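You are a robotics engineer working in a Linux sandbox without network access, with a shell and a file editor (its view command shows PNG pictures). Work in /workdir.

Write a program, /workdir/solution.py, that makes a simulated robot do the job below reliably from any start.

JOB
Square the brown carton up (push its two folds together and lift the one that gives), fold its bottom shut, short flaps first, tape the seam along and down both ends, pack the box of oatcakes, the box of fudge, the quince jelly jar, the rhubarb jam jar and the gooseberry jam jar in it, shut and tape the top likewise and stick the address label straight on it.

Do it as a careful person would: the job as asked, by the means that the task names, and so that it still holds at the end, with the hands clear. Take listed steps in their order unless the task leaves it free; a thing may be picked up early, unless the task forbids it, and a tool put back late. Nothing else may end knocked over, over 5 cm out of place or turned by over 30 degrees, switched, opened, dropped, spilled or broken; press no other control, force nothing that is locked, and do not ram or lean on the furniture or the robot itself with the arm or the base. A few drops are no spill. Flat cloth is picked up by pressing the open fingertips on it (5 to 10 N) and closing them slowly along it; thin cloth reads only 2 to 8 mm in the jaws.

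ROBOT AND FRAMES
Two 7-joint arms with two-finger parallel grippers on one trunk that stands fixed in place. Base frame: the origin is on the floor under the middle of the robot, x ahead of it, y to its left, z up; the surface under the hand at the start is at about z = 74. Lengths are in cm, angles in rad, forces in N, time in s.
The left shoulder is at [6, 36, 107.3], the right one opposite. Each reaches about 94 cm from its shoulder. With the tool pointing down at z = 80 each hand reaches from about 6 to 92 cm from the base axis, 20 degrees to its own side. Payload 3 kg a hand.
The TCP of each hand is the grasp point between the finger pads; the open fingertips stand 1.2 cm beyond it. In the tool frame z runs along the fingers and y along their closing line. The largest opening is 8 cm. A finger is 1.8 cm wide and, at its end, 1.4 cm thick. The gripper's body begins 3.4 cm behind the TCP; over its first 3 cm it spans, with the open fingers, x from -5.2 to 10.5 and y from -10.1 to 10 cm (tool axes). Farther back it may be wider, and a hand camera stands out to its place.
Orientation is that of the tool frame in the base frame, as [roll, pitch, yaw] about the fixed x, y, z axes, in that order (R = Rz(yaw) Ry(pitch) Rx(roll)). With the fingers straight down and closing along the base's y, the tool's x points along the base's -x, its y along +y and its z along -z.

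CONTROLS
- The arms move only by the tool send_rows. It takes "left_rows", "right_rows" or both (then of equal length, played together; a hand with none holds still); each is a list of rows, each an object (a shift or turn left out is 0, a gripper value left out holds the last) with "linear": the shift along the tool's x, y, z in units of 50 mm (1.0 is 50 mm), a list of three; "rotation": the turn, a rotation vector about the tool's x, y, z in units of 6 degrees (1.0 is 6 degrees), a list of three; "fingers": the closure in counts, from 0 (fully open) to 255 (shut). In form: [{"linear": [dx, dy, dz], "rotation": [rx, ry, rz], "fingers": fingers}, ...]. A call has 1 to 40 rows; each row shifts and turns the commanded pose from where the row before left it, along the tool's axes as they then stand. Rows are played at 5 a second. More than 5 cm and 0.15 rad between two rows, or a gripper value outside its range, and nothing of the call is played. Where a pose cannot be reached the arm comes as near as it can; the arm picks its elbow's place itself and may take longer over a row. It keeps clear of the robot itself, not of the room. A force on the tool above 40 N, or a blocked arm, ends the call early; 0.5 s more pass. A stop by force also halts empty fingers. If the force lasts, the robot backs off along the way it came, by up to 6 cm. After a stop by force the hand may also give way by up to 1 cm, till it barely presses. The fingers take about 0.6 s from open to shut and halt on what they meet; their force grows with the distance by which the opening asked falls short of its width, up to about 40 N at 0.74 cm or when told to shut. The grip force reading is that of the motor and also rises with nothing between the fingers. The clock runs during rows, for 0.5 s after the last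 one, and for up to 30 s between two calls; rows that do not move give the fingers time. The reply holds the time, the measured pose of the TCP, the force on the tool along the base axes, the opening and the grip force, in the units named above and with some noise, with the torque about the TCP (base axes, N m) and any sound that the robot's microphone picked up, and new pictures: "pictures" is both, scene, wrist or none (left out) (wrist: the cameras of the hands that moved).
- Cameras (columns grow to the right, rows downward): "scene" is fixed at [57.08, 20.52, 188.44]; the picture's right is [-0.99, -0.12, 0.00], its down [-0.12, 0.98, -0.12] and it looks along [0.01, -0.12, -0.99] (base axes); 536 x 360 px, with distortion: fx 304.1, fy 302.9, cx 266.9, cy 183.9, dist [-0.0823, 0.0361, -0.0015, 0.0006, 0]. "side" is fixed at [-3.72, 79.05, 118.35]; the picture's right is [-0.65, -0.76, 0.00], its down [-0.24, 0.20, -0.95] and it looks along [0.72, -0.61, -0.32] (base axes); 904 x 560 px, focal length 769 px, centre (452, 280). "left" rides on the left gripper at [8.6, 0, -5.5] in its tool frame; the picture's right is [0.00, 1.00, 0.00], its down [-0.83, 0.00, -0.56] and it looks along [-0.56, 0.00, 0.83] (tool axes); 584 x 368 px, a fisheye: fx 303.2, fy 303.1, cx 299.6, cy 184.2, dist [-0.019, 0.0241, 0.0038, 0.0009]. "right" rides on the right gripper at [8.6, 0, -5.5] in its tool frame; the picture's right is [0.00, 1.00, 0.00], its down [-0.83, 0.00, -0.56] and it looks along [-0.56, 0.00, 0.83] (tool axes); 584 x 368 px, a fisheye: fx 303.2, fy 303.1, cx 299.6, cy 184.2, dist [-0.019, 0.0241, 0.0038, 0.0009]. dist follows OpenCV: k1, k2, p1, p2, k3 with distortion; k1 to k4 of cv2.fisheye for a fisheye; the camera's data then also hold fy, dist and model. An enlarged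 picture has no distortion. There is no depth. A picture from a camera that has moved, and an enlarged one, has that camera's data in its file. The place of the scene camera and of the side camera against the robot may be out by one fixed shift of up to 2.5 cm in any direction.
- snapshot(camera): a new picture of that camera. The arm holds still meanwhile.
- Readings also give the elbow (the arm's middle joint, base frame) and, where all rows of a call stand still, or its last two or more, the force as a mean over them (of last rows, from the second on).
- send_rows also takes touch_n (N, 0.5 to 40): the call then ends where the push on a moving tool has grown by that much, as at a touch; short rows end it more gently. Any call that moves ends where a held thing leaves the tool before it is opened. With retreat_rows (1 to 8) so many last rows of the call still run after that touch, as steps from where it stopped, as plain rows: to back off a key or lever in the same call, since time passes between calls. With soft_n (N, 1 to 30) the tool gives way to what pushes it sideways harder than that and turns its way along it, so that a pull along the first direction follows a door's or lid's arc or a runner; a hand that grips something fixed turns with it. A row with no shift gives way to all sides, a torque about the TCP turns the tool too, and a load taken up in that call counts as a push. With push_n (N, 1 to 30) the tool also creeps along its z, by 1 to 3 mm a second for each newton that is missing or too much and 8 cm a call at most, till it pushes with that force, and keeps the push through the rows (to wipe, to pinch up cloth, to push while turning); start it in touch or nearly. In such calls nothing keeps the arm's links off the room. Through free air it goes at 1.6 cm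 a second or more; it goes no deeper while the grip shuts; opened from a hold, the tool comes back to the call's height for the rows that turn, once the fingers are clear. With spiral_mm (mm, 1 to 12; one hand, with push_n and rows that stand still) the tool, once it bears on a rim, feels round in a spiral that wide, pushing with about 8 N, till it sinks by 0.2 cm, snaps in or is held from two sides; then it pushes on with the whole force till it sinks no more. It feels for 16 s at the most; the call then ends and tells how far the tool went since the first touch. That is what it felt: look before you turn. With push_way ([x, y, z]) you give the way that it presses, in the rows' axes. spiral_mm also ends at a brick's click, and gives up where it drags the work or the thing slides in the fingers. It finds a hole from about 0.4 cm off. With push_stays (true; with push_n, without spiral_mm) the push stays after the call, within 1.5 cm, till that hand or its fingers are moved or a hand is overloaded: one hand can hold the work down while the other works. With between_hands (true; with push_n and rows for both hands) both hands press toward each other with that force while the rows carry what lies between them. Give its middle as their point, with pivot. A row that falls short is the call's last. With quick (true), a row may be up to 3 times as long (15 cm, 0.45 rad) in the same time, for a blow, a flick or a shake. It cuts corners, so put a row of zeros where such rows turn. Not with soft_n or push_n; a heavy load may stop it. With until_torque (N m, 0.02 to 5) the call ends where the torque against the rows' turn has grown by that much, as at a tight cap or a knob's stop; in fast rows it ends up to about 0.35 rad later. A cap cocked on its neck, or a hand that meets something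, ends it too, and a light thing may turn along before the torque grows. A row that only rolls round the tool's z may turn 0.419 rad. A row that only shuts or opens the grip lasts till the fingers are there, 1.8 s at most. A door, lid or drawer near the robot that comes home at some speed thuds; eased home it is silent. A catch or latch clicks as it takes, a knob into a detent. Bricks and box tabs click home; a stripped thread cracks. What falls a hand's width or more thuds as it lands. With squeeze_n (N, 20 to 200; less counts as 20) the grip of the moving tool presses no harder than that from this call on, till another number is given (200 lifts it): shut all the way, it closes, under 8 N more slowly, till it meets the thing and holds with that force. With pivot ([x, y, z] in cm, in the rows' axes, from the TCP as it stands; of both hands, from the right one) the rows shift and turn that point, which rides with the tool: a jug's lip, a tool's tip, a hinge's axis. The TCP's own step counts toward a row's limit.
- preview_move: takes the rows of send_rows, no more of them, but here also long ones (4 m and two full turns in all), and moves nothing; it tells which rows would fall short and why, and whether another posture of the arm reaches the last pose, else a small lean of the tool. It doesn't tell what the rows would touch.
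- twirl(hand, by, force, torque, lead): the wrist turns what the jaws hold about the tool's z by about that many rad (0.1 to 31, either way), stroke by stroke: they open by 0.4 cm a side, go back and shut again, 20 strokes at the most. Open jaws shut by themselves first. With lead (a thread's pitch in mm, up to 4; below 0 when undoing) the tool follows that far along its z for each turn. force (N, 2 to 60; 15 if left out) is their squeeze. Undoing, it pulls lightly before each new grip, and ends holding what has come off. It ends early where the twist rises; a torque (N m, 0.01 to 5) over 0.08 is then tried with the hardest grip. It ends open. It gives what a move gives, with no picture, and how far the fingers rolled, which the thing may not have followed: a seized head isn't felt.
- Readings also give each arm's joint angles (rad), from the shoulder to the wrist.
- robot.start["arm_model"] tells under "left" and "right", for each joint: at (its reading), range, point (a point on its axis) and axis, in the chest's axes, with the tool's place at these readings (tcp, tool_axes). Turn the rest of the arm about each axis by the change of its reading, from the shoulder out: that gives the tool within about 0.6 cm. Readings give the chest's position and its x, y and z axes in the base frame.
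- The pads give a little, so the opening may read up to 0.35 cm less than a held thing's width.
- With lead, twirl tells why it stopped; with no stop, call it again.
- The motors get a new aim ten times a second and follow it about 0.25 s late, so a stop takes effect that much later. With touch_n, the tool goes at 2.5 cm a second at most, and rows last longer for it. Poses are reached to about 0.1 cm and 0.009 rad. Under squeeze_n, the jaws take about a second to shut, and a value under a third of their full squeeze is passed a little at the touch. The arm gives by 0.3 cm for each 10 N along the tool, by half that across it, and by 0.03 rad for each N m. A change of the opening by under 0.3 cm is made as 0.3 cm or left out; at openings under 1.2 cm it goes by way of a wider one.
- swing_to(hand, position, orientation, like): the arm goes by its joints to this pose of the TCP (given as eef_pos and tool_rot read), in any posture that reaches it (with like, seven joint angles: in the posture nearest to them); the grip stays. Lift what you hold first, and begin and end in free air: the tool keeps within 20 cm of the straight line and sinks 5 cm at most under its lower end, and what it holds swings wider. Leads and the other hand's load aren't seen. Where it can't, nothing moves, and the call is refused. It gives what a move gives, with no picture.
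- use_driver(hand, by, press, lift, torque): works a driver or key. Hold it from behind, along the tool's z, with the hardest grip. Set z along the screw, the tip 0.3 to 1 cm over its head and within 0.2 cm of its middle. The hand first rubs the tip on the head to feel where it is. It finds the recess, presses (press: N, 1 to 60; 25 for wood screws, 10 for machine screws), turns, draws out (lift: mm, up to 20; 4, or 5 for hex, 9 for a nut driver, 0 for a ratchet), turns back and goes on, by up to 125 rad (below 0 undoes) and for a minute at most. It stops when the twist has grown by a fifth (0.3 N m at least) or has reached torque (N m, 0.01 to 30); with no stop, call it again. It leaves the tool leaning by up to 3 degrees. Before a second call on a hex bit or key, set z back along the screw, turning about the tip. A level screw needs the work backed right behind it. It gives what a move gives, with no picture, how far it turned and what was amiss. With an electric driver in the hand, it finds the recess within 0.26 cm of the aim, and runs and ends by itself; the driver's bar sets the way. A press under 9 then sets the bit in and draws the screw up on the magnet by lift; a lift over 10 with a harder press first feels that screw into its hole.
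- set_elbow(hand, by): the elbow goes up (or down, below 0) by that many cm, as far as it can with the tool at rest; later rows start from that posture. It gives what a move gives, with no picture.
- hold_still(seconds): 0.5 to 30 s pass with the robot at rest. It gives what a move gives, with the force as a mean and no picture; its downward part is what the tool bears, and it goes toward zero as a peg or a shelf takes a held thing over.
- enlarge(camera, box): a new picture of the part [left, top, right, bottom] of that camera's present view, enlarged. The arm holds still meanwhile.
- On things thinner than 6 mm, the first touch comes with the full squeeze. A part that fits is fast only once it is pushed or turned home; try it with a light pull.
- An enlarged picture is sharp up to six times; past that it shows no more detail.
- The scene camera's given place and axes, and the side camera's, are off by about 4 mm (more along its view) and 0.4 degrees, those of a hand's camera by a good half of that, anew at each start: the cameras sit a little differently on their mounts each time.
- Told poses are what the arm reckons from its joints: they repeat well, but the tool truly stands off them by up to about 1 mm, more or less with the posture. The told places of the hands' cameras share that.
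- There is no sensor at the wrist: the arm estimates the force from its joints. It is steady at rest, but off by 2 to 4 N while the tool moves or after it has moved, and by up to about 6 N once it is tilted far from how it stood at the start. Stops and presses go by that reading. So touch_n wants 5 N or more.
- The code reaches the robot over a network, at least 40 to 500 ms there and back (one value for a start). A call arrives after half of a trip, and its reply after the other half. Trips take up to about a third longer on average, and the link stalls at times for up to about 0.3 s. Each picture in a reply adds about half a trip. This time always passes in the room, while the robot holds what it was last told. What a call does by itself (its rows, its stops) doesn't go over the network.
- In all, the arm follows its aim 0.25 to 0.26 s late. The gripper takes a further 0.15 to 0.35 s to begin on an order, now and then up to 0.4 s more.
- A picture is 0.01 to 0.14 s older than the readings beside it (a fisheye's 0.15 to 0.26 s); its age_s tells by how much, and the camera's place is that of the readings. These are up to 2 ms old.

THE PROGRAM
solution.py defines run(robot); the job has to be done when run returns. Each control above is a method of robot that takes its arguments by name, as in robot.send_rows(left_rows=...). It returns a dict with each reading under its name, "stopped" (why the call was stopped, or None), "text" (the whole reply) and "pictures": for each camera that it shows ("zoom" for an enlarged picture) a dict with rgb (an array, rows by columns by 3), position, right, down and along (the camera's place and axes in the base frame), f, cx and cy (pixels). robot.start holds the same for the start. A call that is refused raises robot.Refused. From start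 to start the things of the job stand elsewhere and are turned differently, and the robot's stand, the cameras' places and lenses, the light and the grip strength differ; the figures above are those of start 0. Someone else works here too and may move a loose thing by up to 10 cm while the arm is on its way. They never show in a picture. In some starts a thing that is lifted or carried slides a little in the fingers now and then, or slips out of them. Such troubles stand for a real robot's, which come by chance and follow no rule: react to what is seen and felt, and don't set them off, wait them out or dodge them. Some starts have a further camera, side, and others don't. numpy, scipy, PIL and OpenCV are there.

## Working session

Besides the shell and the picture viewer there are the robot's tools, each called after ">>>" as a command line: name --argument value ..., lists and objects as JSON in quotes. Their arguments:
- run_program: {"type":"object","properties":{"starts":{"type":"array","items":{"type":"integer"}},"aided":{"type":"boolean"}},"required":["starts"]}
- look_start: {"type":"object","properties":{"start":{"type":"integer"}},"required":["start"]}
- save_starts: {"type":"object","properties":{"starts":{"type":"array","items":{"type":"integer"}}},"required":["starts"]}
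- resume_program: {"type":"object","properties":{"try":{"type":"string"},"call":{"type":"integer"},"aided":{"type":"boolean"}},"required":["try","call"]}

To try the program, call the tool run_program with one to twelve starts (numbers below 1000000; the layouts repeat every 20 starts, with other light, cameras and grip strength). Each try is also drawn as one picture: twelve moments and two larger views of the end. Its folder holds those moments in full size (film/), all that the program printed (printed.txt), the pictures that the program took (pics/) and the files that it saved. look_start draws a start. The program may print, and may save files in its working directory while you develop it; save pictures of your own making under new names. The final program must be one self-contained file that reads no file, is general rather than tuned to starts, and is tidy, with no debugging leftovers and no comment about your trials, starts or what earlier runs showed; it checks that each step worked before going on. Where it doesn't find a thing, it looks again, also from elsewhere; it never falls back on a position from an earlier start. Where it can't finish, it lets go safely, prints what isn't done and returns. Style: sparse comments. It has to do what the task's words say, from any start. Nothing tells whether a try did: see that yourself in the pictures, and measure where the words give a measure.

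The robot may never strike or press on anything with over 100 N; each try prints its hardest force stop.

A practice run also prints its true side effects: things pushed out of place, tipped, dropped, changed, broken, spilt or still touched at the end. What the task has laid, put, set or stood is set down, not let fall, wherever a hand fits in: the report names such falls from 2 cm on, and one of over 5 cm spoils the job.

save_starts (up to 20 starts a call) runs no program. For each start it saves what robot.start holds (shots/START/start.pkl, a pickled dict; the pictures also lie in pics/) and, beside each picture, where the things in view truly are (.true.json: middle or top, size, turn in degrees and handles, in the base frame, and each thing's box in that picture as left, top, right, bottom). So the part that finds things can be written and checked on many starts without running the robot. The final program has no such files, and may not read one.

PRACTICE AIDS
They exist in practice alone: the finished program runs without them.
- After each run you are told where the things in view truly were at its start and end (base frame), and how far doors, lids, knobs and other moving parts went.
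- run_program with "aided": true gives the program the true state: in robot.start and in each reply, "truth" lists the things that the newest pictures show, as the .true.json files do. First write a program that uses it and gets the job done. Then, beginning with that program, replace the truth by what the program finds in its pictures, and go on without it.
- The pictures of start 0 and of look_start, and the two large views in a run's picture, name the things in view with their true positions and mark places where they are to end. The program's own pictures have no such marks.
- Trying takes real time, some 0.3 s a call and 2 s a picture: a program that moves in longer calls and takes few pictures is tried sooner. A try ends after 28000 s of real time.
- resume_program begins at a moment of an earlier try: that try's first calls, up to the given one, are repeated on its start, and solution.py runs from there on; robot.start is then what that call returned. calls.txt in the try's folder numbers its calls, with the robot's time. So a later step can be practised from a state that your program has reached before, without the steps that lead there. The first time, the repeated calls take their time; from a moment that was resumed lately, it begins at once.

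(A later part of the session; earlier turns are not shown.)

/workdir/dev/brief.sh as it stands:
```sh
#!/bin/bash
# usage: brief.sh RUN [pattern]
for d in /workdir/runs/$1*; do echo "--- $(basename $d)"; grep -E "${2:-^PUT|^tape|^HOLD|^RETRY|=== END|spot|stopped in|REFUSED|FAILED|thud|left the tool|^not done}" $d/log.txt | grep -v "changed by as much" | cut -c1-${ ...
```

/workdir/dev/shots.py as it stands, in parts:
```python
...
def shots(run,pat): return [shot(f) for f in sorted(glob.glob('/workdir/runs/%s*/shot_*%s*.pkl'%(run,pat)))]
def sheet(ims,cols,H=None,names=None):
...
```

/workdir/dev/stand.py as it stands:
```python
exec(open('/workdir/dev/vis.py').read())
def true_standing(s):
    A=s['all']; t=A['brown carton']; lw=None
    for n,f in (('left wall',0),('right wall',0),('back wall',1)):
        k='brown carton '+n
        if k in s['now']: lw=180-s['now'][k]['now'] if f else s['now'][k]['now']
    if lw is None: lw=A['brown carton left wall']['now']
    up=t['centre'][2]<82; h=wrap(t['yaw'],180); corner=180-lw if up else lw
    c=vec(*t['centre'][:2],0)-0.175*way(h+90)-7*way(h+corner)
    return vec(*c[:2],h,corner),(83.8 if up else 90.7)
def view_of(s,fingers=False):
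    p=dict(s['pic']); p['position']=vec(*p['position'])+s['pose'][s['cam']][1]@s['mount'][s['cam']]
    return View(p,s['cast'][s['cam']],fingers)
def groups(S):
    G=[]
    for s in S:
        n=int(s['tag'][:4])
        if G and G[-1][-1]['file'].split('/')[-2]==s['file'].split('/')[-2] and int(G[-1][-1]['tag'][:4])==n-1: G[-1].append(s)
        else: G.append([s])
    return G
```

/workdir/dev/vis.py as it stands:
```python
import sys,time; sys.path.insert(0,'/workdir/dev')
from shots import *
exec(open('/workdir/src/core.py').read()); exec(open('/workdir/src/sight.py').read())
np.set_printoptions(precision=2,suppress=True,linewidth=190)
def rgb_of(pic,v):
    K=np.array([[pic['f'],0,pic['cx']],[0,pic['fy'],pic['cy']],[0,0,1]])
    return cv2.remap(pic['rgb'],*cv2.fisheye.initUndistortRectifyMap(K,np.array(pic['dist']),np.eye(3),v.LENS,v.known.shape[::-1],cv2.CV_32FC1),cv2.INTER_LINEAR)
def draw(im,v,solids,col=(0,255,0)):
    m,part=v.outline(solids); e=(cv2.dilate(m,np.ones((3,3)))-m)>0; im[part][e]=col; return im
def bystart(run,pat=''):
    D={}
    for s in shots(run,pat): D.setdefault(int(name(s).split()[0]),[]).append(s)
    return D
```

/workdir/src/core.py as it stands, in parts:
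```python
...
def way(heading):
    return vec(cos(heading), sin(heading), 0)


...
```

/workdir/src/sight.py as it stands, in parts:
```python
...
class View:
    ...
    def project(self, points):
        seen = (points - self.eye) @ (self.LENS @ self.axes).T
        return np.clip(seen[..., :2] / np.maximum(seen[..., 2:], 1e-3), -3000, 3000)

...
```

>>> run_program --starts '[41,42,45,46,47,48,39,30]' --aided true

```text
start 41: the program ran to its end; ended at 774 s after 433 calls; force stops 1, the hardest at 40 N; side effects: none; picture: runs/069_start41/film.png
truly, at the start (base frame, cm): brown carton middle [45.9, 12.6, 74.2], turned -91.0 degrees; box of oatcakes middle [54.0, 37.0, 77.4], turned -143.0 degrees; brown carton inside top [41.7, 12.7, 81.3], turned -91.0 degrees; box of fudge middle [43.1, 39.8, 77.1], turned -143.0 degrees; quince jelly jar middle [44.2, 54.1, 77.5], turned -143.0 degrees; rhubarb jam jar middle [37.6, 47.9, 77.5], turned -143.0 degrees; gooseberry jam jar middle [49.6, 46.9, 77.5], turned -143.0 degrees; address label middle [49.3, -38.8, 81.5], turned -99.0 degrees; preserves tray middle [46.3, 43.8, 74.5], turned -143.0 degrees; carton leaflet middle [75.7, 7.0, 87.3], turned -91.0 degrees; brown carton back top flap middle [53.9, -1.6, 75.1], turned to 0.0 degrees (shut 90.0, open 0.0); brown carton back wall middle [45.5, -1.4, 75.1], turned to 178.0 degrees (shut 90.0, open 0.0); brown carton front top flap middle [54.2, 12.4, 74.2], turned to 0.0 degrees (shut 90.0, open 0.0); brown carton left top flap middle [53.9, 15.4, 74.8], turned to 0.0 degrees (shut 90.0, open 0.0); brown carton left wall middle [45.9, 15.6, 74.8], turned to 2.0 degrees (shut 90.0, open 0.0); brown carton back bottom flap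 middle [37.1, -1.1, 75.1], turned to 0.0 degrees (shut 90.0, open 0.0)
truly, at the end (base frame, cm): brown carton middle [48.0, 15.7, 79.0], turned -2.0 degrees; box of oatcakes middle [43.4, 4.0, 77.7], turned 176.0 degrees; brown carton inside top [47.7, 8.6, 74.8], turned -2.0 degrees; box of fudge middle [53.2, 3.7, 77.5], turned -87.0 degrees; quince jelly jar middle [53.7, 9.8, 77.8], turned -143.0 degrees; rhubarb jam jar middle [47.7, 10.2, 77.4], turned -142.0 degrees; gooseberry jam jar middle [42.3, 10.5, 77.8], turned 175.0 degrees; address label middle [47.9, 5.5, 84.0], turned -92.0 degrees; brown carton front top flap middle [47.9, 12.2, 83.8], turned to 90.3 degrees (shut 90.0, open 0.0); brown carton back top flap middle [48.2, 4.9, 83.8], turned to 90.3 degrees (shut 90.0, open 0.0); brown carton left top flap middle [41.4, 9.0, 83.4], turned to 90.0 degrees (shut 90.0, open 0.0); brown carton right top flap middle [54.6, 8.1, 83.4], turned to 90.0 degrees (shut 90.0, open 0.0); brown carton back wall middle [48.0, 1.4, 79.0], turned to 92.8 degrees (shut 90.0, open 0.0); brown carton left wall middle [37.8, 9.0, 79.0], turned to 87.2 degrees (shut 90.0, open 0.0); brown carton right wall middle [58.2, 8.1, 79.0], turned to 87.2 degrees (shut 90.0, open 0.0); brown carton front bottom flap middle [47.9, 12.2, 74.2], turned to 90.0 degrees (shut 90.0, open 0.0)
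truly, parts that move: brown carton back top flap turns from 90 (shut) to 0 (open) degrees: 0 at the start, -138 to 90.3 on the way, 90.3 at the end; brown carton back wall turns from 90 (shut) to 0 (open) degrees: 178 at the start, 45.3 to 178 on the way, 92.8 at the end; brown carton front top flap turns from 90 (shut) to 0 (open) degrees: 0 at the start, -134.3 to 90.4 on the way, 90.3 at the end; brown carton left top flap turns from 90 (shut) to 0 (open) degrees: 0 at the start, 0 to 101.5 on the way, 90 at the end; brown carton left wall turns from 90 (shut) to 0 (open) degrees: 2 at the start, 2 to 87.5 on the way, 87.2 at the end; brown carton back bottom flap turns from 90 (shut) to 0 (open) degrees: 0 at the start, -1.7 to 90.3 on the way, 90 at the end; brown carton left bottom flap turns from 90 (shut) to 0 (open) degrees: 0 at the start, 0 to 101.5 on the way, 89.7 at the end; brown carton right bottom flap turns from 90 (shut) to 0 (open) degrees: -0 at the start, -0.1 to 103.6 on the way, 89.7 at the end

start 42: the program ran to its end; ended at 884 s after 434 calls; force stops 1, the hardest at 40 N; side effects: none; picture: runs/069_start42/film.png
truly, at the start (base frame, cm): brown carton middle [50.9, 13.8, 74.2], turned -86.0 degrees; box of oatcakes middle [46.9, 48.2, 77.4], turned 68.0 degrees; brown carton inside top [46.7, 13.5, 81.3], turned -86.0 degrees; box of fudge middle [57.7, 51.3, 77.1], turned 68.0 degrees; quince jelly jar middle [64.0, 38.5, 77.5], turned 68.0 degrees; rhubarb jam jar middle [66.5, 47.2, 77.5], turned 68.0 degrees; gooseberry jam jar middle [55.7, 41.9, 77.5], turned 68.0 degrees; address label middle [53.1, -40.1, 81.5], turned -107.0 degrees; brown carton back wall middle [51.7, -0.2, 75.1], turned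 to 178.0 degrees (shut 90.0, open 0.0); brown carton back bottom flap middle [43.4, -0.7, 75.1], turned to 0.0 degrees (shut 90.0, open 0.0); brown carton right wall middle [51.9, -3.2, 74.4], turned to 2.0 degrees (shut 90.0, open 0.0); brown carton right bottom flap middle [43.9, -3.7, 74.4], turned to -0.0 degrees (shut 90.0, open 0.0); brown carton back top flap middle [60.1, 0.3, 75.1], turned to 0.0 degrees (shut 90.0, open 0.0); brown carton right top flap middle [59.9, -2.7, 74.4], turned to -0.0 degrees (shut 90.0, open 0.0); brown carton front bottom flap middle [42.5, 13.3, 74.2], turned to 0.0 degrees (shut 90.0, open 0.0); brown carton left wall middle [50.7, 16.8, 74.8], turned to 2.0 degrees (shut 90.0, open 0.0)
truly, at the end (base frame, cm): brown carton middle [53.9, 15.4, 79.0], turned -5.0 degrees; box of oatcakes middle [48.9, 3.9, 77.7], turned -6.0 degrees; brown carton inside top [53.3, 8.3, 74.8], turned -5.0 degrees; box of fudge middle [59.0, 3.4, 77.5], turned 95.0 degrees; quince jelly jar middle [59.6, 9.5, 77.8], turned 67.0 degrees; rhubarb jam jar middle [53.9, 9.8, 77.4], turned 68.0 degrees; gooseberry jam jar middle [48.2, 10.3, 77.8], turned 23.0 degrees; address label middle [53.1, 5.3, 84.0], turned -94.0 degrees; brown carton front top flap middle [53.6, 11.9, 83.8], turned to 90.3 degrees (shut 90.0, open 0.0); brown carton back top flap middle [53.6, 4.6, 83.8], turned to 90.3 degrees (shut 90.0, open 0.0); brown carton left top flap middle [47.0, 8.9, 83.4], turned to 89.9 degrees (shut 90.0, open 0.0); brown carton right top flap middle [60.2, 7.5, 83.4], turned to 89.9 degrees (shut 90.0, open 0.0); brown carton back wall middle [53.3, 1.1, 79.0], turned to 92.8 degrees (shut 90.0, open 0.0); brown carton left wall middle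 [43.4, 9.1, 79.0], turned to 87.2 degrees (shut 90.0, open 0.0); brown carton right wall middle [63.7, 7.4, 79.0], turned to 87.2 degrees (shut 90.0, open 0.0); brown carton front bottom flap middle [53.6, 11.9, 74.2], turned to 90.0 degrees (shut 90.0, open 0.0)
truly, parts that move: brown carton back wall turns from 90 (shut) to 0 (open) degrees: 178 at the start, 45.2 to 178 on the way, 92.8 at the end; brown carton back bottom flap turns from 90 (shut) to 0 (open) degrees: 0 at the start, -1.8 to 90.3 on the way, 90 at the end; brown carton right wall turns from 90 (shut) to 0 (open) degrees: 2 at the start, 2 to 134.8 on the way, 87.2 at the end; brown carton right bottom flap turns from 90 (shut) to 0 (open) degrees: -0 at the start, -0 to 103.7 on the way, 89.7 at the end; brown carton back top flap turns from 90 (shut) to 0 (open) degrees: 0 at the start, -135.5 to 90.3 on the way, 90.3 at the end; brown carton right top flap turns from 90 (shut) to 0 (open) degrees: -0 at the start, -0 to 102.3 on the way, 89.9 at the end; brown carton front bottom flap turns from 90 (shut) to 0 (open) degrees: 0 at the start, -1.1 to 90.3 on the way, 90 at the end; brown carton left wall turns from 90 (shut) to 0 (open) degrees: 2 at the start, 2 to 134.8 on the way, 87.2 at the end

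start 45: the program ran to its end; ended at 1271 s after 709 calls; force stops 0; side effects: none; picture: runs/069_start45/film.png
truly, at the start (base frame, cm): brown carton middle [57.3, 6.0, 74.2], turned -85.0 degrees; box of oatcakes middle [54.1, 44.2, 77.4], turned 3.0 degrees; brown carton inside top [53.1, 5.6, 81.3], turned -85.0 degrees; box of fudge middle [61.5, 35.8, 77.1], turned 3.0 degrees; quince jelly jar middle [52.5, 24.6, 77.5], turned 3.0 degrees; rhubarb jam jar middle [61.4, 26.1, 77.5], turned 3.0 degrees; gooseberry jam jar middle [52.1, 33.6, 77.5], turned 3.0 degrees; address label middle [59.2, -43.7, 81.5], turned -89.0 degrees; brown carton back top flap middle [66.7, -7.3, 75.1], turned to 0.0 degrees (shut 90.0, open 0.0); preserves tray middle [56.5, 34.3, 74.5], turned 3.0 degrees; red tape gun middle [57.5, -29.3, 76.9], turned 0.0 degrees; brown carton right wall middle [58.6, -11.0, 74.4], turned to 2.0 degrees (shut 90.0, open 0.0); brown carton back wall middle [58.4, -8.0, 75.1], turned to 178.0 degrees (shut 90.0, open 0.0); carton leaflet middle [86.1, -0.5, 87.3], turned -93.0 degrees; brown carton right bottom flap middle [50.7, -11.6, 74.4], turned to -0.0 degrees (shut 90.0, open 0.0); brown carton back bottom flap middle [50.0, -8.6, 75.1], turned to 0.0 degrees (shut 90.0, open 0.0)
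truly, at the end (base frame, cm): brown carton middle [56.6, 8.3, 79.0], turned -1.0 degrees; box of oatcakes middle [52.4, -3.6, 77.7], turned -4.0 degrees; brown carton inside top [56.4, 1.1, 74.8], turned -1.0 degrees; box of fudge middle [61.9, -3.4, 77.5], turned 98.0 degrees; quince jelly jar middle [62.2, 2.9, 77.8], turned -4.0 degrees; rhubarb jam jar middle [56.3, 3.1, 77.4], turned -3.0 degrees; gooseberry jam jar middle [51.5, 3.1, 77.8], turned -37.0 degrees; address label middle [56.6, -2.1, 84.0], turned -92.0 degrees; brown carton back top flap middle [57.0, -2.5, 83.8], turned to 90.2 degrees (shut 90.0, open 0.0); brown carton front top flap middle [56.5, 4.7, 83.8], turned to 90.3 degrees (shut 90.0, open 0.0); brown carton right top flap middle [63.4, 0.8, 83.4], turned to 89.9 degrees (shut 90.0, open 0.0); brown carton left top flap middle [50.2, 1.4, 83.4], turned to 89.9 degrees (shut 90.0, open 0.0); brown carton back wall middle [56.9, -6.1, 79.0], turned to 92.7 degrees (shut 90.0, open 0.0); brown carton left wall middle [46.6, 1.3, 79.0], turned to 87.3 degrees (shut 90.0, open 0.0); brown carton right wall middle [66.9, 0.8, 79.0], turned to 87.3 degrees (shut 90.0, open 0.0); brown carton back bottom flap middle [57.0, -2.5, 74.2], turned to 90.0 degrees (shut 90.0, open 0.0)
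truly, parts that move: brown carton back top flap turns from 90 (shut) to 0 (open) degrees: 0 at the start, -135.6 to 90.3 on the way, 90.2 at the end; brown carton right wall turns from 90 (shut) to 0 (open) degrees: 2 at the start, 2 to 135 on the way, 87.3 at the end; brown carton back wall turns from 90 (shut) to 0 (open) degrees: 178 at the start, 45 to 178 on the way, 92.7 at the end; brown carton right bottom flap turns from 90 (shut) to 0 (open) degrees: -0 at the start, -0 to 104.1 on the way, 89.7 at the end; brown carton back bottom flap turns from 90 (shut) to 0 (open) degrees: 0 at the start, -1.7 to 90.2 on the way, 90 at the end; brown carton left wall turns from 90 (shut) to 0 (open) degrees: 2 at the start, 2 to 135 on the way, 87.3 at the end; brown carton left bottom flap turns from 90 (shut) to 0 (open) degrees: 0 at the start, 0 to 102 on the way, 89.7 at the end; brown carton left top flap turns from 90 (shut) to 0 (open) degrees: 0 at the start, 0 to 102.1 on the way, 89.9 at the end

start 46: the program ran to its end; ended at 1065 s after 540 calls; force stops 0; side effects: none; picture: runs/069_start46/film.png
truly, at the start (base frame, cm): brown carton middle [64.8, 3.3, 74.2], turned -100.0 degrees; box of oatcakes middle [76.0, 37.4, 77.4], turned -81.0 degrees; brown carton inside top [60.6, 4.1, 81.3], turned -100.0 degrees; box of fudge middle [68.5, 29.1, 77.1], turned -81.0 degrees; quince jelly jar middle [56.4, 36.7, 77.5], turned -81.0 degrees; rhubarb jam jar middle [58.9, 28.0, 77.5], turned -81.0 degrees; gooseberry jam jar middle [65.3, 38.2, 77.5], turned -80.0 degrees; address label middle [61.3, -45.9, 81.5], turned -86.0 degrees; brown carton back bottom flap middle [54.0, -8.9, 75.1], turned to 0.0 degrees (shut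 90.0, open 0.0); brown carton right bottom flap middle [53.8, -12.0, 74.4], turned to -0.0 degrees (shut 90.0, open 0.0); brown carton back wall middle [62.2, -10.5, 75.1], turned to 178.0 degrees (shut 90.0, open 0.0); brown carton right wall middle [61.7, -13.4, 74.4], turned to 2.0 degrees (shut 90.0, open 0.0); preserves tray middle [66.5, 33.8, 74.5], turned -81.0 degrees; red tape gun middle [60.6, -30.4, 76.9], turned 0.0 degrees; brown carton back top flap middle [70.5, -12.0, 75.1], turned to 0.0 degrees (shut 90.0, open 0.0); brown carton front bottom flap middle [56.5, 4.8, 74.2], turned to 0.0 degrees (shut 90.0, open 0.0)
truly, at the end (base frame, cm): brown carton middle [58.4, 8.5, 79.0], turned -7.0 degrees; box of oatcakes middle [52.9, -3.0, 77.7], turned 174.0 degrees; brown carton inside top [57.5, 1.4, 74.8], turned -7.0 degrees; box of fudge middle [62.2, -4.1, 77.5], turned -96.0 degrees; quince jelly jar middle [63.3, 2.4, 77.8], turned -80.0 degrees; rhubarb jam jar middle [57.4, 3.1, 77.4], turned -79.0 degrees; gooseberry jam jar middle [52.4, 3.7, 77.8], turned -127.0 degrees; address label middle [57.1, -1.4, 84.0], turned -98.0 degrees; brown carton back top flap middle [57.5, -2.3, 83.8], turned to 90.2 degrees (shut 90.0, open 0.0); brown carton front top flap middle [57.9, 5.0, 83.8], turned to 90.3 degrees (shut 90.0, open 0.0); brown carton left top flap middle [51.2, 2.2, 83.4], turned to 89.9 degrees (shut 90.0, open 0.0); brown carton right top flap middle [64.3, 0.5, 83.4], turned to 89.9 degrees (shut 90.0, open 0.0); brown carton back wall middle [57.0, -5.8, 79.0], turned to 91.7 degrees (shut 90.0, open 0.0); brown carton left wall middle [47.6, 2.6, 79.0], turned to 88.3 degrees (shut 90.0, open 0.0); brown carton right wall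 middle [67.8, 0.1, 79.0], turned to 88.3 degrees (shut 90.0, open 0.0); brown carton back bottom flap middle [57.5, -2.3, 74.2], turned to 90.0 degrees (shut 90.0, open 0.0)
truly, parts that move: brown carton back bottom flap turns from 90 (shut) to 0 (open) degrees: 0 at the start, -1.9 to 90.3 on the way, 90 at the end; brown carton right bottom flap turns from 90 (shut) to 0 (open) degrees: -0 at the start, -0 to 102.6 on the way, 89.7 at the end; brown carton back wall turns from 90 (shut) to 0 (open) degrees: 178 at the start, 45 to 178 on the way, 91.7 at the end; brown carton right wall turns from 90 (shut) to 0 (open) degrees: 2 at the start, 2 to 135 on the way, 88.3 at the end; brown carton back top flap turns from 90 (shut) to 0 (open) degrees: 0 at the start, -137.2 to 90.3 on the way, 90.2 at the end; brown carton front bottom flap turns from 90 (shut) to 0 (open) degrees: 0 at the start, -1.5 to 90.4 on the way, 90 at the end; brown carton left bottom flap turns from 90 (shut) to 0 (open) degrees: 0 at the start, 0 to 99 on the way, 89.7 at the end; brown carton left wall turns from 90 (shut) to 0 (open) degrees: 2 at the start, 2 to 135 on the way, 88.3 at the end

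start 47: the program ran to its end; ended at 381 s after 192 calls; force stops 2, the hardest at 40 N; side effects: parcel front bottom is still touched; parcel back bottom is still touched; picture: runs/069_start47/film.png
truly, at the start (base frame, cm): brown carton middle [58.8, 12.9, 74.2], turned -116.0 degrees; box of oatcakes middle [63.5, 36.1, 77.4], turned -156.0 degrees; brown carton inside top [55.1, 14.8, 81.3], turned -116.0 degrees; box of fudge middle [53.6, 41.4, 77.1], turned -156.0 degrees; quince jelly jar middle [58.0, 55.0, 77.5], turned -156.0 degrees; rhubarb jam jar middle [50.2, 50.5, 77.5], turned -156.0 degrees; gooseberry jam jar middle [61.6, 46.8, 77.5], turned -156.0 degrees; address label middle [58.3, -39.0, 81.5], turned -83.0 degrees; brown carton back wall middle [52.8, 0.3, 75.1], turned to 178.0 degrees (shut 90.0, open 0.0); brown carton back top flap middle [60.3, -3.3, 75.1], turned to 0.0 degrees (shut 90.0, open 0.0); brown carton back bottom flap middle [45.2, 4.0, 75.1], turned to 0.0 degrees (shut 90.0, open 0.0); brown carton right bottom flap middle [44.3, 1.1, 74.4], turned to -0.0 degrees (shut 90.0, open 0.0); brown carton front top flap middle [66.4, 9.3, 74.2], turned to 0.0 degrees (shut 90.0, open 0.0); brown carton left wall middle [60.2, 15.6, 74.8], turned to 2.0 degrees (shut 90.0, open 0.0); brown carton left top flap middle [67.4, 12.2, 74.8], turned to 0.0 degrees (shut 90.0, open 0.0); preserves tray middle [57.7, 44.5, 74.5], turned -156.0 degrees
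truly, at the end (base frame, cm): brown carton middle [56.1, 14.7, 85.9], turned 180.0 degrees; box of oatcakes middle [63.5, 36.1, 77.4], turned -156.0 degrees; brown carton inside top [56.1, 7.5, 90.1], turned 180.0 degrees; box of fudge middle [53.6, 41.4, 77.1], turned -156.0 degrees; quince jelly jar middle [58.0, 55.0, 77.5], turned -156.0 degrees; rhubarb jam jar middle [50.2, 50.5, 77.5], turned -156.0 degrees; gooseberry jam jar middle [61.6, 46.8, 77.5], turned -156.0 degrees; address label middle [58.3, -39.0, 81.5], turned -83.0 degrees; brown carton right bottom flap middle [49.1, 7.3, 90.3], turned to 90.0 degrees (shut 90.0, open 0.0); brown carton back bottom flap middle [55.4, 3.9, 90.7], turned to 90.3 degrees (shut 90.0, open 0.0); brown carton front bottom flap middle [56.1, 11.1, 90.7], turned to 90.3 degrees (shut 90.0, open 0.0); brown carton right wall middle [45.6, 7.5, 85.9], turned to 87.2 degrees (shut 90.0, open 0.0); brown carton back wall middle [55.4, 0.3, 85.9], turned to 92.8 degrees (shut 90.0, open 0.0); brown carton left wall middle [66.0, 7.5, 85.9], turned to 87.2 degrees (shut 90.0, open 0.0); brown carton left bottom flap middle [62.4, 7.6, 90.3], turned to 90.0 degrees (shut 90.0, open 0.0); red tape gun middle [68.0, -7.7, 76.9], turned -109.0 degrees
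truly, parts that move: brown carton back wall turns from 90 (shut) to 0 (open) degrees: 178 at the start, 45 to 178 on the way, 92.8 at the end; brown carton back top flap turns from 90 (shut) to 0 (open) degrees: 0 at the start, 0 to 4.6 on the way, 1.6 at the end; brown carton back bottom flap turns from 90 (shut) to 0 (open) degrees: 0 at the start, -1.9 to 90.3 on the way, 90.3 at the end; brown carton right bottom flap turns from 90 (shut) to 0 (open) degrees: -0 at the start, -0 to 103.2 on the way, 90 at the end; brown carton front top flap turns from 90 (shut) to 0 (open) degrees: 0 at the start, 0 to 2.3 on the way, 0 at the end; brown carton left wall turns from 90 (shut) to 0 (open) degrees: 2 at the start, 2 to 135 on the way, 87.2 at the end; brown carton left top flap turns from 90 (shut) to 0 (open) degrees: 0 at the start, 0 to 0.1 on the way, 0 at the end; brown carton front bottom flap turns from 90 (shut) to 0 (open) degrees: 0 at the start, -1.5 to 90.3 on the way, 90.3 at the end

start 48: the program ran to its end; ended at 971 s after 500 calls; force stops 1, the hardest at 40 N; side effects: none; picture: runs/069_start48/film.png
truly, at the start (base frame, cm): brown carton middle [61.8, -1.6, 74.2], turned -110.0 degrees; box of oatcakes middle [52.8, 26.4, 77.4], turned 84.0 degrees; brown carton inside top [57.8, -0.2, 81.3], turned -110.0 degrees; box of fudge middle [62.3, 32.4, 77.1], turned 84.0 degrees; quince jelly jar middle [72.0, 21.8, 77.5], turned 84.0 degrees; rhubarb jam jar middle [71.9, 30.9, 77.5], turned 84.0 degrees; gooseberry jam jar middle [63.0, 22.8, 77.5], turned 84.0 degrees; address label middle [64.4, -55.3, 81.5], turned -82.0 degrees; brown carton back bottom flap middle [49.2, -12.0, 75.1], turned to 0.0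 degrees (shut 90.0, open 0.0); brown carton back wall middle [57.1, -14.8, 75.1], turned to 178.0 degrees (shut 90.0, open 0.0); brown carton right bottom flap middle [48.5, -14.9, 74.4], turned to -0.0 degrees (shut 90.0, open 0.0); brown carton back top flap middle [65.0, -17.6, 75.1], turned to 0.0 degrees (shut 90.0, open 0.0); brown carton front bottom flap middle [53.9, 1.2, 74.2], turned to 0.0 degrees (shut 90.0, open 0.0); brown carton left bottom flap middle [55.3, 3.9, 74.8], turned to 0.0 degrees (shut 90.0, open 0.0); brown carton left wall middle [62.8, 1.2, 74.8], turned to 2.0 degrees (shut 90.0, open 0.0); preserves tray middle [63.0, 27.3, 74.5], turned 84.0 degrees
truly, at the end (base frame, cm): brown carton middle [60.1, 1.8, 79.0], turned 1.0 degrees; box of oatcakes middle [56.2, -10.1, 77.7], turned -2.0 degrees; brown carton inside top [60.2, -5.3, 74.8], turned 1.0 degrees; box of fudge middle [66.3, -9.8, 77.5], turned 98.0 degrees; quince jelly jar middle [66.1, -3.2, 77.8], turned 83.0 degrees; rhubarb jam jar middle [60.7, -3.4, 77.4], turned 84.0 degrees; gooseberry jam jar middle [55.1, -3.3, 77.8], turned 44.0 degrees; address label middle [60.4, -8.2, 84.0], turned -89.0 degrees; brown carton back top flap middle [60.9, -8.9, 83.8], turned to 90.0 degrees (shut 90.0, open 0.0); brown carton front top flap middle [60.2, -1.7, 83.8], turned to 90.1 degrees (shut 90.0, open 0.0); brown carton right top flap middle [67.1, -5.4, 83.4], turned to 89.8 degrees (shut 90.0, open 0.0); brown carton left top flap middle [53.9, -5.3, 83.4], turned to 89.8 degrees (shut 90.0, open 0.0); brown carton back wall middle [60.9, -12.5, 79.0], turned to 92.8 degrees (shut 90.0, open 0.0); brown carton left wall middle [50.3, -5.5, 79.0], turned to 87.2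 degrees (shut 90.0, open 0.0); brown carton right wall middle [70.7, -5.2, 79.0], turned to 87.2 degrees (shut 90.0, open 0.0); brown carton back bottom flap middle [60.9, -8.9, 74.2], turned to 90.0 degrees (shut 90.0, open 0.0)
truly, parts that move: brown carton back bottom flap turns from 90 (shut) to 0 (open) degrees: 0 at the start, -1.9 to 90.3 on the way, 90 at the end; brown carton back wall turns from 90 (shut) to 0 (open) degrees: 178 at the start, 45.4 to 178 on the way, 92.8 at the end; brown carton right bottom flap turns from 90 (shut) to 0 (open) degrees: -0 at the start, -0 to 103 on the way, 89.7 at the end; brown carton back top flap turns from 90 (shut) to 0 (open) degrees: 0 at the start, -134.1 to 90.3 on the way, 90 at the end; brown carton front bottom flap turns from 90 (shut) to 0 (open) degrees: 0 at the start, -1.5 to 90.3 on the way, 90 at the end; brown carton left bottom flap turns from 90 (shut) to 0 (open) degrees: 0 at the start, 0 to 101.3 on the way, 89.7 at the end; brown carton left wall turns from 90 (shut) to 0 (open) degrees: 2 at the start, 2 to 134.6 on the way, 87.2 at the end; brown carton left top flap turns from 90 (shut) to 0 (open) degrees: 0 at the start, 0 to 102.3 on the way, 89.8 at the end

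start 39: the program ran to its end; ended at 928 s after 526 calls; force stops 1, the hardest at 61 N; side effects: none; picture: runs/069_start39/film.png
truly, at the start (base frame, cm): brown carton middle [40.1, 10.4, 74.2], turned -70.0 degrees; box of oatcakes middle [43.0, 42.9, 77.4], turned 62.0 degrees; brown carton inside top [36.2, 8.9, 81.3], turned -70.0 degrees; box of fudge middle [54.1, 45.0, 77.1], turned 62.0 degrees; quince jelly jar middle [59.1, 31.6, 77.5], turned 62.0 degrees; rhubarb jam jar middle [62.4, 40.0, 77.5], turned 62.0 degrees; gooseberry jam jar middle [51.2, 35.8, 77.5], turned 62.0 degrees; address label middle [46.2, -43.5, 81.5], turned -97.0 degrees; preserves tray middle [52.8, 40.0, 74.5], turned 62.0 degrees; brown carton back wall middle [44.9, -2.7, 75.1], turned to 178.0 degrees (shut 90.0, open 0.0); brown carton back bottom flap middle [37.1, -5.6, 75.1], turned to 0.0 degrees (shut 90.0, open 0.0); brown carton right bottom flap middle [38.5, -8.3, 74.4], turned to -0.0 degrees (shut 90.0, open 0.0); brown carton right wall middle [46.0, -5.6, 74.4], turned to 2.0 degrees (shut 90.0, open 0.0); brown carton back top flap middle [52.8, 0.1, 75.1], turned to 0.0 degrees (shut 90.0, open 0.0); brown carton right top flap middle [53.5, -2.8, 74.4], turned to -0.0 degrees (shut 90.0, open 0.0); brown carton front bottom flap middle [32.2, 7.5, 74.2], turned to 0.0 degrees (shut 90.0, open 0.0)
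truly, at the end (base frame, cm): brown carton middle [47.7, 13.8, 79.0], turned 3.0 degrees; box of oatcakes middle [44.5, 1.6, 77.7], turned 4.0 degrees; brown carton inside top [48.1, 6.7, 74.8], turned 3.0 degrees; box of fudge middle [54.1, 2.5, 77.5], turned 101.0 degrees; quince jelly jar middle [54.0, 8.5, 77.8], turned 66.0 degrees; rhubarb jam jar middle [48.3, 8.3, 77.4], turned 63.0 degrees; gooseberry jam jar middle [42.8, 8.0, 77.8], turned 29.0 degrees; address label middle [46.2, -43.5, 81.5], turned -97.0 degrees; brown carton right top flap middle [55.0, 6.9, 83.4], turned to 90.0 degrees (shut 90.0, open 0.0); brown carton left top flap middle [41.8, 6.5, 83.4], turned to 90.0 degrees (shut 90.0, open 0.0); brown carton back top flap middle [48.9, 3.1, 83.8], turned to 90.3 degrees (shut 90.0, open 0.0); brown carton front top flap middle [47.9, 10.3, 83.8], turned to 90.3 degrees (shut 90.0, open 0.0); brown carton right wall middle [58.6, 7.2, 79.0], turned to 87.2 degrees (shut 90.0, open 0.0); brown carton left wall middle [38.3, 6.1, 79.0], turned to 87.2 degrees (shut 90.0, open 0.0); carton leaflet middle [71.5, 1.9, 87.3], turned -87.0 degrees; brown carton back wall middle [49.1, -0.5, 79.0], turned to 92.8 degrees (shut 90.0, open 0.0)
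truly, parts that move: brown carton back wall turns from 90 (shut) to 0 (open) degrees: 178 at the start, 45 to 178 on the way, 92.8 at the end; brown carton back bottom flap turns from 90 (shut) to 0 (open) degrees: 0 at the start, -1.7 to 90.3 on the way, 90 at the end; brown carton right bottom flap turns from 90 (shut) to 0 (open) degrees: -0 at the start, -0.1 to 103.3 on the way, 89.7 at the end; brown carton right wall turns from 90 (shut) to 0 (open) degrees: 2 at the start, 2 to 135 on the way, 87.2 at the end; brown carton back top flap turns from 90 (shut) to 0 (open) degrees: 0 at the start, -136.3 to 90.3 on the way, 90.3 at the end; brown carton right top flap turns from 90 (shut) to 0 (open) degrees: -0 at the start, -0 to 102.4 on the way, 90 at the end; brown carton front bottom flap turns from 90 (shut) to 0 (open) degrees: 0 at the start, -0.6 to 90.3 on the way, 90 at the end; brown carton left top flap turns from 90 (shut) to 0 (open) degrees: 0 at the start, 0 to 102.6 on the way, 90 at the end

start 30: the program ran to its end; ended at 924 s after 495 calls; force stops 0; side effects: none; picture: runs/069_start30/film.png
truly, at the start (base frame, cm): brown carton middle [50.5, -1.3, 74.2], turned -94.0 degrees; box of oatcakes middle [65.4, 41.2, 77.4], turned -73.0 degrees; brown carton inside top [46.3, -1.0, 81.3], turned -94.0 degrees; box of fudge middle [59.1, 31.9, 77.1], turned -73.0 degrees; quince jelly jar middle [46.0, 37.8, 77.5], turned -73.0 degrees; rhubarb jam jar middle [49.7, 29.5, 77.5], turned -73.0 degrees; gooseberry jam jar middle [54.6, 40.5, 77.5], turned -73.0 degrees; address label middle [55.2, -48.4, 81.5], turned -92.0 degrees; brown carton back top flap middle [57.8, -15.8, 75.1], turned to 0.0 degrees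 (shut 90.0, open 0.0); brown carton back wall middle [49.5, -15.2, 75.1], turned to 178.0 degrees (shut 90.0, open 0.0); preserves tray middle [56.4, 36.4, 74.5], turned -73.0 degrees; brown carton back bottom flap middle [41.1, -14.6, 75.1], turned to 0.0 degrees (shut 90.0, open 0.0); brown carton front top flap middle [58.8, -1.9, 74.2], turned to 0.0 degrees (shut 90.0, open 0.0); brown carton right bottom flap middle [41.3, -17.7, 74.4], turned to -0.0 degrees (shut 90.0, open 0.0); brown carton left top flap middle [58.6, 1.1, 74.8], turned to 0.0 degrees (shut 90.0, open 0.0); brown carton left wall middle [50.7, 1.7, 74.8], turned to 2.0 degrees (shut 90.0, open 0.0)
truly, at the end (base frame, cm): brown carton middle [55.4, 9.6, 79.0], turned -2.0 degrees; box of oatcakes middle [50.9, -2.2, 77.7], turned 177.0 degrees; brown carton inside top [55.2, 2.4, 74.8], turned -2.0 degrees; box of fudge middle [61.0, -2.1, 77.5], turned -81.0 degrees; quince jelly jar middle [61.1, 3.9, 77.8], turned -72.0 degrees; rhubarb jam jar middle [55.6, 4.1, 77.4], turned -73.0 degrees; gooseberry jam jar middle [50.0, 4.3, 77.8], turned -115.0 degrees; address label middle [55.4, -0.5, 84.0], turned -92.0 degrees; brown carton front top flap middle [55.3, 6.0, 83.8], turned to 90.3 degrees (shut 90.0, open 0.0); brown carton back top flap middle [55.7, -1.2, 83.8], turned to 90.3 degrees (shut 90.0, open 0.0); brown carton left top flap middle [48.9, 2.8, 83.4], turned to 89.9 degrees (shut 90.0, open 0.0); brown carton right top flap middle [62.1, 2.0, 83.4], turned to 89.9 degrees (shut 90.0, open 0.0); brown carton back wall middle [55.6, -4.8, 79.0], turned to 92.8 degrees (shut 90.0, open 0.0); brown carton right wall middle [65.7, 2.1, 79.0], turned to 87.2 degrees (shut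 90.0, open 0.0); brown carton left wall middle [45.3, 2.7, 79.0], turned to 87.2 degrees (shut 90.0, open 0.0); brown carton front bottom flap middle [55.3, 6.0, 74.2], turned to 90.0 degrees (shut 90.0, open 0.0)
truly, parts that move: brown carton back top flap turns from 90 (shut) to 0 (open) degrees: 0 at the start, -135.1 to 90.3 on the way, 90.3 at the end; brown carton back wall turns from 90 (shut) to 0 (open) degrees: 178 at the start, 45 to 178 on the way, 92.8 at the end; brown carton back bottom flap turns from 90 (shut) to 0 (open) degrees: 0 at the start, -1.9 to 90.3 on the way, 90 at the end; brown carton front top flap turns from 90 (shut) to 0 (open) degrees: 0 at the start, -134.9 to 90.3 on the way, 90.3 at the end; brown carton right bottom flap turns from 90 (shut) to 0 (open) degrees: -0 at the start, -0 to 103.8 on the way, 89.7 at the end; brown carton left top flap turns from 90 (shut) to 0 (open) degrees: 0 at the start, 0 to 101.9 on the way, 89.9 at the end; brown carton left wall turns from 90 (shut) to 0 (open) degrees: 2 at the start, 2 to 135 on the way, 87.2 at the end; brown carton right top flap turns from 90 (shut) to 0 (open) degrees: -0 at the start, -0 to 102.5 on the way, 89.9 at the end
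```

```bash
cd /workdir
dev/brief.sh 069 "^tape|^HOLD|^RETRY|=== END|REFUSED|FAILED|thud|passed its" 230
```

```text
--- 069_start30
HOLD True [0. 0. 0.] pivot -0.8 true pivot -2.2 centre [-3.96  1.7   1.22] grip 23.4
HOLD True [0. 0. 0.] pivot -1.9 true pivot -2.7 centre [-4.11  1.71  1.23] grip 23.4
tape 0 [0.43 0.41 0.38 0.4  0.31 0.26] [0.7 0.7 0.7 0.7 0.7 0.7 0.6 0.6 0.6 0.6 0.6 0.6]
HOLD True [0. 0. 0.] pivot -1.7 true pivot -2.5 centre [-3.97  1.72  1.34] grip 22.6
HOLD True [0. 0. 0.] pivot -1.8 true pivot -2.6 centre [-3.99  1.79  1.25] grip 23.2
tape 1 [0.35 0.3  0.31 0.27 0.19 0.15] [0.5 0.7 0.7 0.7 0.7 0.6 0.7 0.6 0.6 0.6 0.6 0.6]
RETRY Trouble('the tape does not cover the seam and both ends') [('seal', 1192)] [377 0.003 0.00]
HOLD True [0. 0. 0.] pivot -0.7 true pivot -2.2 centre [-4.09  1.74  1.22] grip 22.8
HOLD True [0. 0. 0.] pivot -0.0 true pivot -1.0 centre [-4.22  1.69  1.38] grip 23.3
tape 0 [0.35 0.31 0.27 0.32 0.19 0.15] [0.7 0.6 0.7 0.7 0.7 0.7 0.6 0.6 0.6 0.6 0.6 0.6]
=== END call 495 t=924
--- 069_start39
HOLD True [0. 0. 0.] pivot -1.3 true pivot -2.8 centre [-4.19  1.69  1.19] grip 43.3
HOLD True [0. 0. 0.] pivot -0.4 true pivot -2.9 centre [-4.18  1.77  1.12] grip 42.7
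tape 0 [0.49 0.42 0.38 0.49 0.48 0.49] [0.7 0.7 0.7 0.7 0.7 0.7 0.6 0.6 0.6 0.6 0.6 0.6]
RETRY Slip('stopped in row 4 (left hand): the held thing left the tool; the commanded pose is now the measured one') [('pack', 1348), ('put_logged', 1542), ('put_in', 1309)] [196 0.001 0.25] [65 0.000 0.00] [91 0.000 0.00] [90 0.0
#303 set_down:1296 t=533 L[51.5 36.1 82.1] F[-1  2  4] w0.00 stopped in row 14 (left hand): the force on the tool passed its limit at 61 N (the readings are from after the stop); the commanded pose is now the me
HOLD True [-0.72  0.    0.25] pivot 0.4 true pivot -1.8 centre [-4.05  1.74  1.25] grip 42.4
HOLD True [-0.7   0.    0.17] pivot 1.4 true pivot -0.5 centre [-4.09  1.71  1.27] grip 43.3
tape 1 [0.36 0.29 0.26 0.26 0.18 0.12] [0.6 0.7 0.7 0.7 0.7 0.7 0.6 0.6 0.6 0.6 0.6 0.6]
RETRY Trouble('the tape does not cover the seam and both ends') [('seal', 1192)] [365 0.002 0.07]
RETRY Slip('stopped in row 6 (right hand): the held thing left the tool; the commanded pose is now the measured one') [('seal', 1189), ('take_gun', 1088)] [140 0.000 0.20] [179 0.000 0.00]
RETRY Slip('stopped in row 6 (right hand): the held thing left the tool; the commanded pose is now the measured one') [('seal', 1189), ('take_gun', 1088)] [138 0.000 0.20] [181 0.000 0.00]
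HOLD True [0. 0. 0.] pivot -1.6 true pivot -2.6 centre [-4.08  1.78  1.21] grip 42.5
HOLD True [0. 0. 0.] pivot -2.2 true pivot -3.0 centre [-4.25  1.77  1.18] grip 42.8
tape 1 [0.33 0.29 0.25 0.23 0.16 0.1 ] [0.6 0.7 0.7 0.7 0.7 0.7 0.7 0.6 0.6 0.6 0.6 0.6]
FAILED Trouble('the tape does not cover the seam and both ends') [('whole', 1562), ('persist', 686), ('<lambda>', 1426), ('seal', 1192)]
--- 069_start41
#33 push_folds:836 t=55 R[ 33.  -15.4  78.8] F[4 0 4] w4.88 | [38.9, 8.4, 74.2] -104.0/0 Bw=178 lw=2 stopped in row 8 (right hand): the force on the tool passed its limit at 40 N (the readings are from after the stop); the command
RETRY Trouble('stopped in row 8 (right hand): the force on the tool passed its limit at 40 N (the readings are from after the stop); the [('square_up', 854), ('push_folds', 836), ('both', 650)] [588 0.000 0.09]
HOLD True [0. 0. 0.] pivot -1.1 true pivot -2.1 centre [-3.98  1.72  1.35] grip 37.0
HOLD True [0. 0. 0.] pivot -2.2 true pivot -2.8 centre [-3.95  1.66  1.24] grip 35.9
tape 0 [0.54 0.46 0.43 0.44 0.37 0.33] [0.8 0.6 0.6 0.6 0.6 0.6 0.6 0.6 0.6 0.6 0.6 0.6]
HOLD True [0. 0. 0.] pivot -1.4 true pivot -2.8 centre [-4.4   1.74  1.22] grip 35.8
HOLD True [-0.76  0.    0.53] pivot 0.7 true pivot -2.0 centre [-4.4   1.72  1.27] grip 36.0
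tape 0 [0.4  0.36 0.32 0.27 0.21 0.16] [0.7 0.6 0.6 0.6 0.6 0.6 0.6 0.6 0.6 0.6 0.6 0.6]
=== END call 433 t=774
--- 069_start42
HOLD True [0. 0. 0.] pivot -2.2 true pivot -2.7 centre [-4.    1.7   1.24] grip 34.3
HOLD True [0. 0. 0.] pivot -2.4 true pivot -2.9 centre [-4.1   1.66  1.18] grip 34.1
tape 0 [0.55 0.52 0.53 0.4  0.33 0.3 ] [0.7 0.6 0.6 0.6 0.6 0.6 0.6 0.6 0.6 0.6 0.6 0.6]
HOLD True [0. 0. 0.] pivot -2.2 true pivot -2.5 centre [-4.07  1.76  1.16] grip 34.1
HOLD True [0. 0. 0.] pivot -2.8 true pivot -2.9 centre [-4.13  1.68  1.16] grip 33.9
tape 0 [0.46 0.43 0.38 0.28 0.23 0.18] [0.5 0.5 0.5 0.5 0.5 0.6 0.6 0.6 0.6 0.6 0.6 0.6]
#413 press_label:1404 t=835 R[53.1  2.7 85.3] F[-1  0  1] w3.59 stopped in row 9 (right hand): the force on the tool passed its limit at 40 N (the readings are from after the stop); the commanded pose is now the me
RETRY Trouble('stopped in row 9 (right hand): the force on the tool passed its limit at 40 N (the readings are from after the stop); the [('label_carton', 1416), ('press_label', 1404)] [187 0.000 0.00]
=== END call 434 t=882
--- 069_start45
HOLD True [0. 0. 0.] pivot -1.2 true pivot -2.7 centre [-3.9   1.76  1.23] grip 23.0
HOLD True [0. 0. 0.] pivot -2.6 true pivot -2.8 centre [-4.1   1.69  1.25] grip 23.5
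RETRY Trouble('the tape does not hold the flaps') [('seal', 1191), ('bare_logged', 1577), ('bare_seam', 1173)] [440 0.000 0.09]
HOLD True [0. 0. 0.] pivot -0.8 true pivot -2.4 centre [-4.01  1.78  1.21] grip 22.5
HOLD True [0. 0. 0.] pivot -1.2 true pivot -2.8 centre [-4.08  1.7   1.27] grip 23.1
tape 0 [0.23 0.23 0.22 0.3  0.23 0.2 ] [0.6 0.7 0.7 0.7 0.7 0.7 0.6 0.6 0.6 0.6 0.6 0.7]
HOLD True [0. 0. 0.] pivot -1.1 true pivot -1.6 centre [-3.88  1.72  1.26] grip 23.0
HOLD True [0. 0. 0.] pivot -1.4 true pivot -2.5 centre [-3.97  1.7   1.23] grip 22.8
tape 3 [0.36 0.37 0.31 0.14 0.08 0.06] [0.6 0.6 0.7 0.7 0.7 0.7 0.7 0.6 0.6 0.6 0.6 0.7]
RETRY Trouble('the tape does not cover the seam and both ends') [('seal', 1192)] [458 0.000 0.01]
HOLD True [0. 0. 0.] pivot -0.9 true pivot -2.6 centre [-3.96  1.75  1.1 ] grip 23.3
HOLD True [-0.73  0.    0.32] pivot -1.2 true pivot -2.2 centre [-4.23  1.75  1.14] grip 23.2
tape 2 [0.36 0.36 0.34 0.16 0.1  0.09] [0.6 0.7 0.7 0.7 0.7 0.7 0.7 0.7 0.6 0.6 0.6 0.7]
RETRY Trouble('the tape does not cover the seam and both ends') [('seal', 1192)] [460 0.000 0.01]
HOLD True [0. 0. 0.] pivot -0.7 true pivot -2.5 centre [-3.89  1.71  1.15] grip 22.8
RETRY Trouble('stopped in row 8 (left hand): the arm was blocked (hand on something outside); the commanded pose is now the measured one [('seal', 1190), ('tape', 1165)] [150 0.000 0.07] [180 0.000 0.00]
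HOLD True [0. 0. 0.] pivot -4.3 true pivot -3.7 centre [-4.23  1.72  1.02] grip 22.7
HOLD True [0. 0. 0.] pivot -4.2 true pivot -4.2 centre [-4.34  1.7   0.92] grip 22.5
tape 0 [0.33 0.37 0.33 0.23 0.15 0.15] [0.6 0.6 0.6 0.7 0.6 0.6 0.6 0.6 0.6 0.6 0.6 0.7]
=== END call 709 t=1271
--- 069_start46
HOLD True [0. 0. 0.] pivot -2.9 true pivot -3.5 centre [-4.72  1.77  1.08] grip 34.6
HOLD False [-1.3   0.    0.32] pivot -2.7 true pivot -3.7 centre [-5.45  1.66  1.01] grip 35.0
tape 0 [0.52 0.51 0.49 0.52 0.45 0.4 ] [0.7 0.6 0.6 0.6 0.6 0.6 0.6 0.6 0.6 0.5 0.6 0.6]
RETRY Slip('stopped in row 9 (right hand): the held thing left the tool; the commanded pose is now the measured one') [('seal', 1189), ('take_gun', 1088)] [148 0.001 0.00] [161 0.000 0.00]
HOLD True [-0.7   0.    0.36] pivot 0.3 true pivot -4.0 centre [-4.62  1.66  1.01] grip 35.1
HOLD True [-0.86  0.    0.33] pivot 0.8 true pivot -3.0 centre [-4.76  1.7   1.14] grip 35.0
tape 3 [ 0.46  0.41  0.39 -0.02 -0.01  0.04] [0.6 0.5 0.6 0.6 0.6 0.6 0.6 0.6 0.6 0.6 0.6 0.6]
RETRY Trouble('the tape does not cover the seam and both ends') [('seal', 1192)] [361 0.000 0.02]
HOLD True [0. 0. 0.] pivot -1.0 true pivot -1.9 centre [-4.16  1.7   1.15] grip 35.2
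HOLD True [0. 0. 0.] pivot 0.1 true pivot -1.6 centre [-4.14  1.76  1.18] grip 34.7
tape 0 [0.48 0.43 0.37 0.46 0.38 0.33] [0.6 0.6 0.6 0.6 0.6 0.6 0.6 0.6 0.6 0.6 0.6 0.6]
=== END call 540 t=1064
--- 069_start47
HOLD True [0. 0. 0.] pivot -2.1 true pivot -2.4 centre [-4.05  1.73  1.23] grip 23.0
HOLD True [0. 0. 0.] pivot -2.6 true pivot -3.2 centre [-4.11  1.71  1.12] grip 22.8
#147 return_gun:1099 t=294 R[ 70.2 -24.9  98.1] F[-1  1  3] w0.00 | [56.7, 13.7, 85.9] 174.0/90 heard: thud stopped in row 13 (right hand): the held thing left the tool; the commanded pose is now the measured one
RETRY Slip('stopped in row 13 (right hand): the held thing left the tool; the commanded pose is now the measured one') [('seal', 1190), ('tape', 1167), ('withdraw', 1138), ('return_gun', 1099)] [161 0.001 0.07] [154 0.000 0.00]
RETRY Trouble('a hand did not get where it was sent') [('seal', 1189), ('take_gun', 1084)] [157 0.001 0.09] [115 0.006 0.00]
#177 take_gun:1083 t=351 R[68.5 -3.3 87.4] F[0 1 1] w4.78 j7:0.10 right hand out of reach, approached as far as the arm can: row 11 (row 11: the arm would meet the other arm; short by 2.0 cm and 0.0 rad) stopped in row 11 (right h
RETRY Trouble('stopped in row 11 (right hand): the force on the tool passed its limit at 40 N (the readings are from after the stop); th [('seal', 1189), ('take_gun', 1083)] [167 0.000 0.08] [211 0.000 0.00]
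#192 take_gun:1083 t=380 R[68.5 -3.4 87.4] F[-1 -1  2] w4.78 q3=1.1 | [56.1, 14.7, 85.9] 180.0/90 stopped in row 11 (right hand): the force on the tool passed its limit at 40 N (the readings are from after the stop); the commanded
FAILED Trouble('stopped in row 11 (right hand): the force on the tool passed its limit at 40 N (the readings are from after the stop); the commanded pose is now the measured one') [('whole', 1562), ('persist', 686), ('<lambda>', 1
--- 069_start48
HOLD True [0. 0. 0.] pivot -2.3 true pivot -3.0 centre [-4.17  1.64  1.28] grip 33.2
HOLD True [0. 0. 0.] pivot -3.0 true pivot -3.0 centre [-4.29  1.58  1.3 ] grip 32.5
tape 0 [0.33 0.29 0.27 0.42 0.36 0.31] [0.7 0.7 0.7 0.7 0.7 0.7 0.6 0.6 0.7 0.7 0.7 0.7]
HOLD True [0. 0. 0.] pivot -0.4 true pivot -2.2 centre [-3.93  1.65  1.18] grip 32.9
HOLD True [0. 0. 0.] pivot -0.6 true pivot -1.9 centre [-3.98  1.64  1.19] grip 33.3
#371 return_gun:1100 t=724 R[ 63.4 -40.6  78.1] F[ 1 -2 -4] w2.18 stopped in row 7 (right hand): the force on the tool passed its limit at 40 N (the readings are from after the stop); the commanded pose is now the me
RETRY Trouble('stopped in row 7 (right hand): the force on the tool passed its limit at 40 N (the readings are from after the stop); the [('seal', 1190), ('tape', 1167), ('withdraw', 1138), ('return_gun', 1100)] [174 0.000 0.03] [
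HOLD True [0. 0. 0.] pivot -1.6 true pivot -1.4 centre [-3.93  1.8   1.12] grip 33.5
HOLD True [0. 0. 0.] pivot -1.6 true pivot -1.9 centre [-4.03  1.58  1.46] grip 33.2
HOLD True [0. 0. 0.] pivot -2.1 true pivot -3.2 centre [-4.17  1.53  1.38] grip 33.0
tape 0 [0.31 0.27 0.27 0.24 0.19 0.16] [0.7 0.7 0.7 0.7 0.7 0.7 0.6 0.6 0.7 0.7 0.7 0.7]
RETRY Trouble('the carton is not as it should be') [('label_carton', 1414), ('see_flaps', 780), ('see_logged', 1512), ('see', 768)] [171 0.043 0.01] [177 0.042 0.01]
RETRY Trouble('the carton is not as it should be') [('label_carton', 1414), ('see_flaps', 780), ('see_logged', 1512), ('see', 768)] [166 0.045 0.02] [175 0.043 0.02]
RETRY Trouble('the carton is not as it should be') [('label_carton', 1414), ('see_flaps', 780), ('see_logged', 1512), ('see', 768)] [174 0.044 0.02] [172 0.045 0.02]
=== END call 500 t=970
```

```bash
cd /workdir && cat > /tmp/a.py <<'E'
exec(open('/workdir/dev/stand.py').read())
ims=[];nm=[]
for st in (30,39,45,46):
    S=[s for s in shots('069_start%d'%st,'bare_seam_right')]
    S=[s for s in S if s['pose']['right'][0][2]<100]
    for s in S:
        v=view_of(s,True); im=rgb_of(s['pic'],v).copy()
        level=s['pose']['right'][0][2]-6; c=s['centre']; a=way(s['heading'])
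        u=v.project(c+a*10.35+Z*(level-2.5)).astype(int)
        crop=im[max(u[1]-70,0):u[1]+50,u[0]-130:u[0]+130]
        crop=np.clip(crop*(150/np.percentile(crop,70)),0,255).astype(np.uint8)
        ims.append(cv2.resize(crop,(390,180))); nm.append('%d %s %.0f'%(st,s['tag'][:4],level))
sheet(ims,4,None,nm)
E
python3 /tmp/a.py
```

```text
(no output)
```

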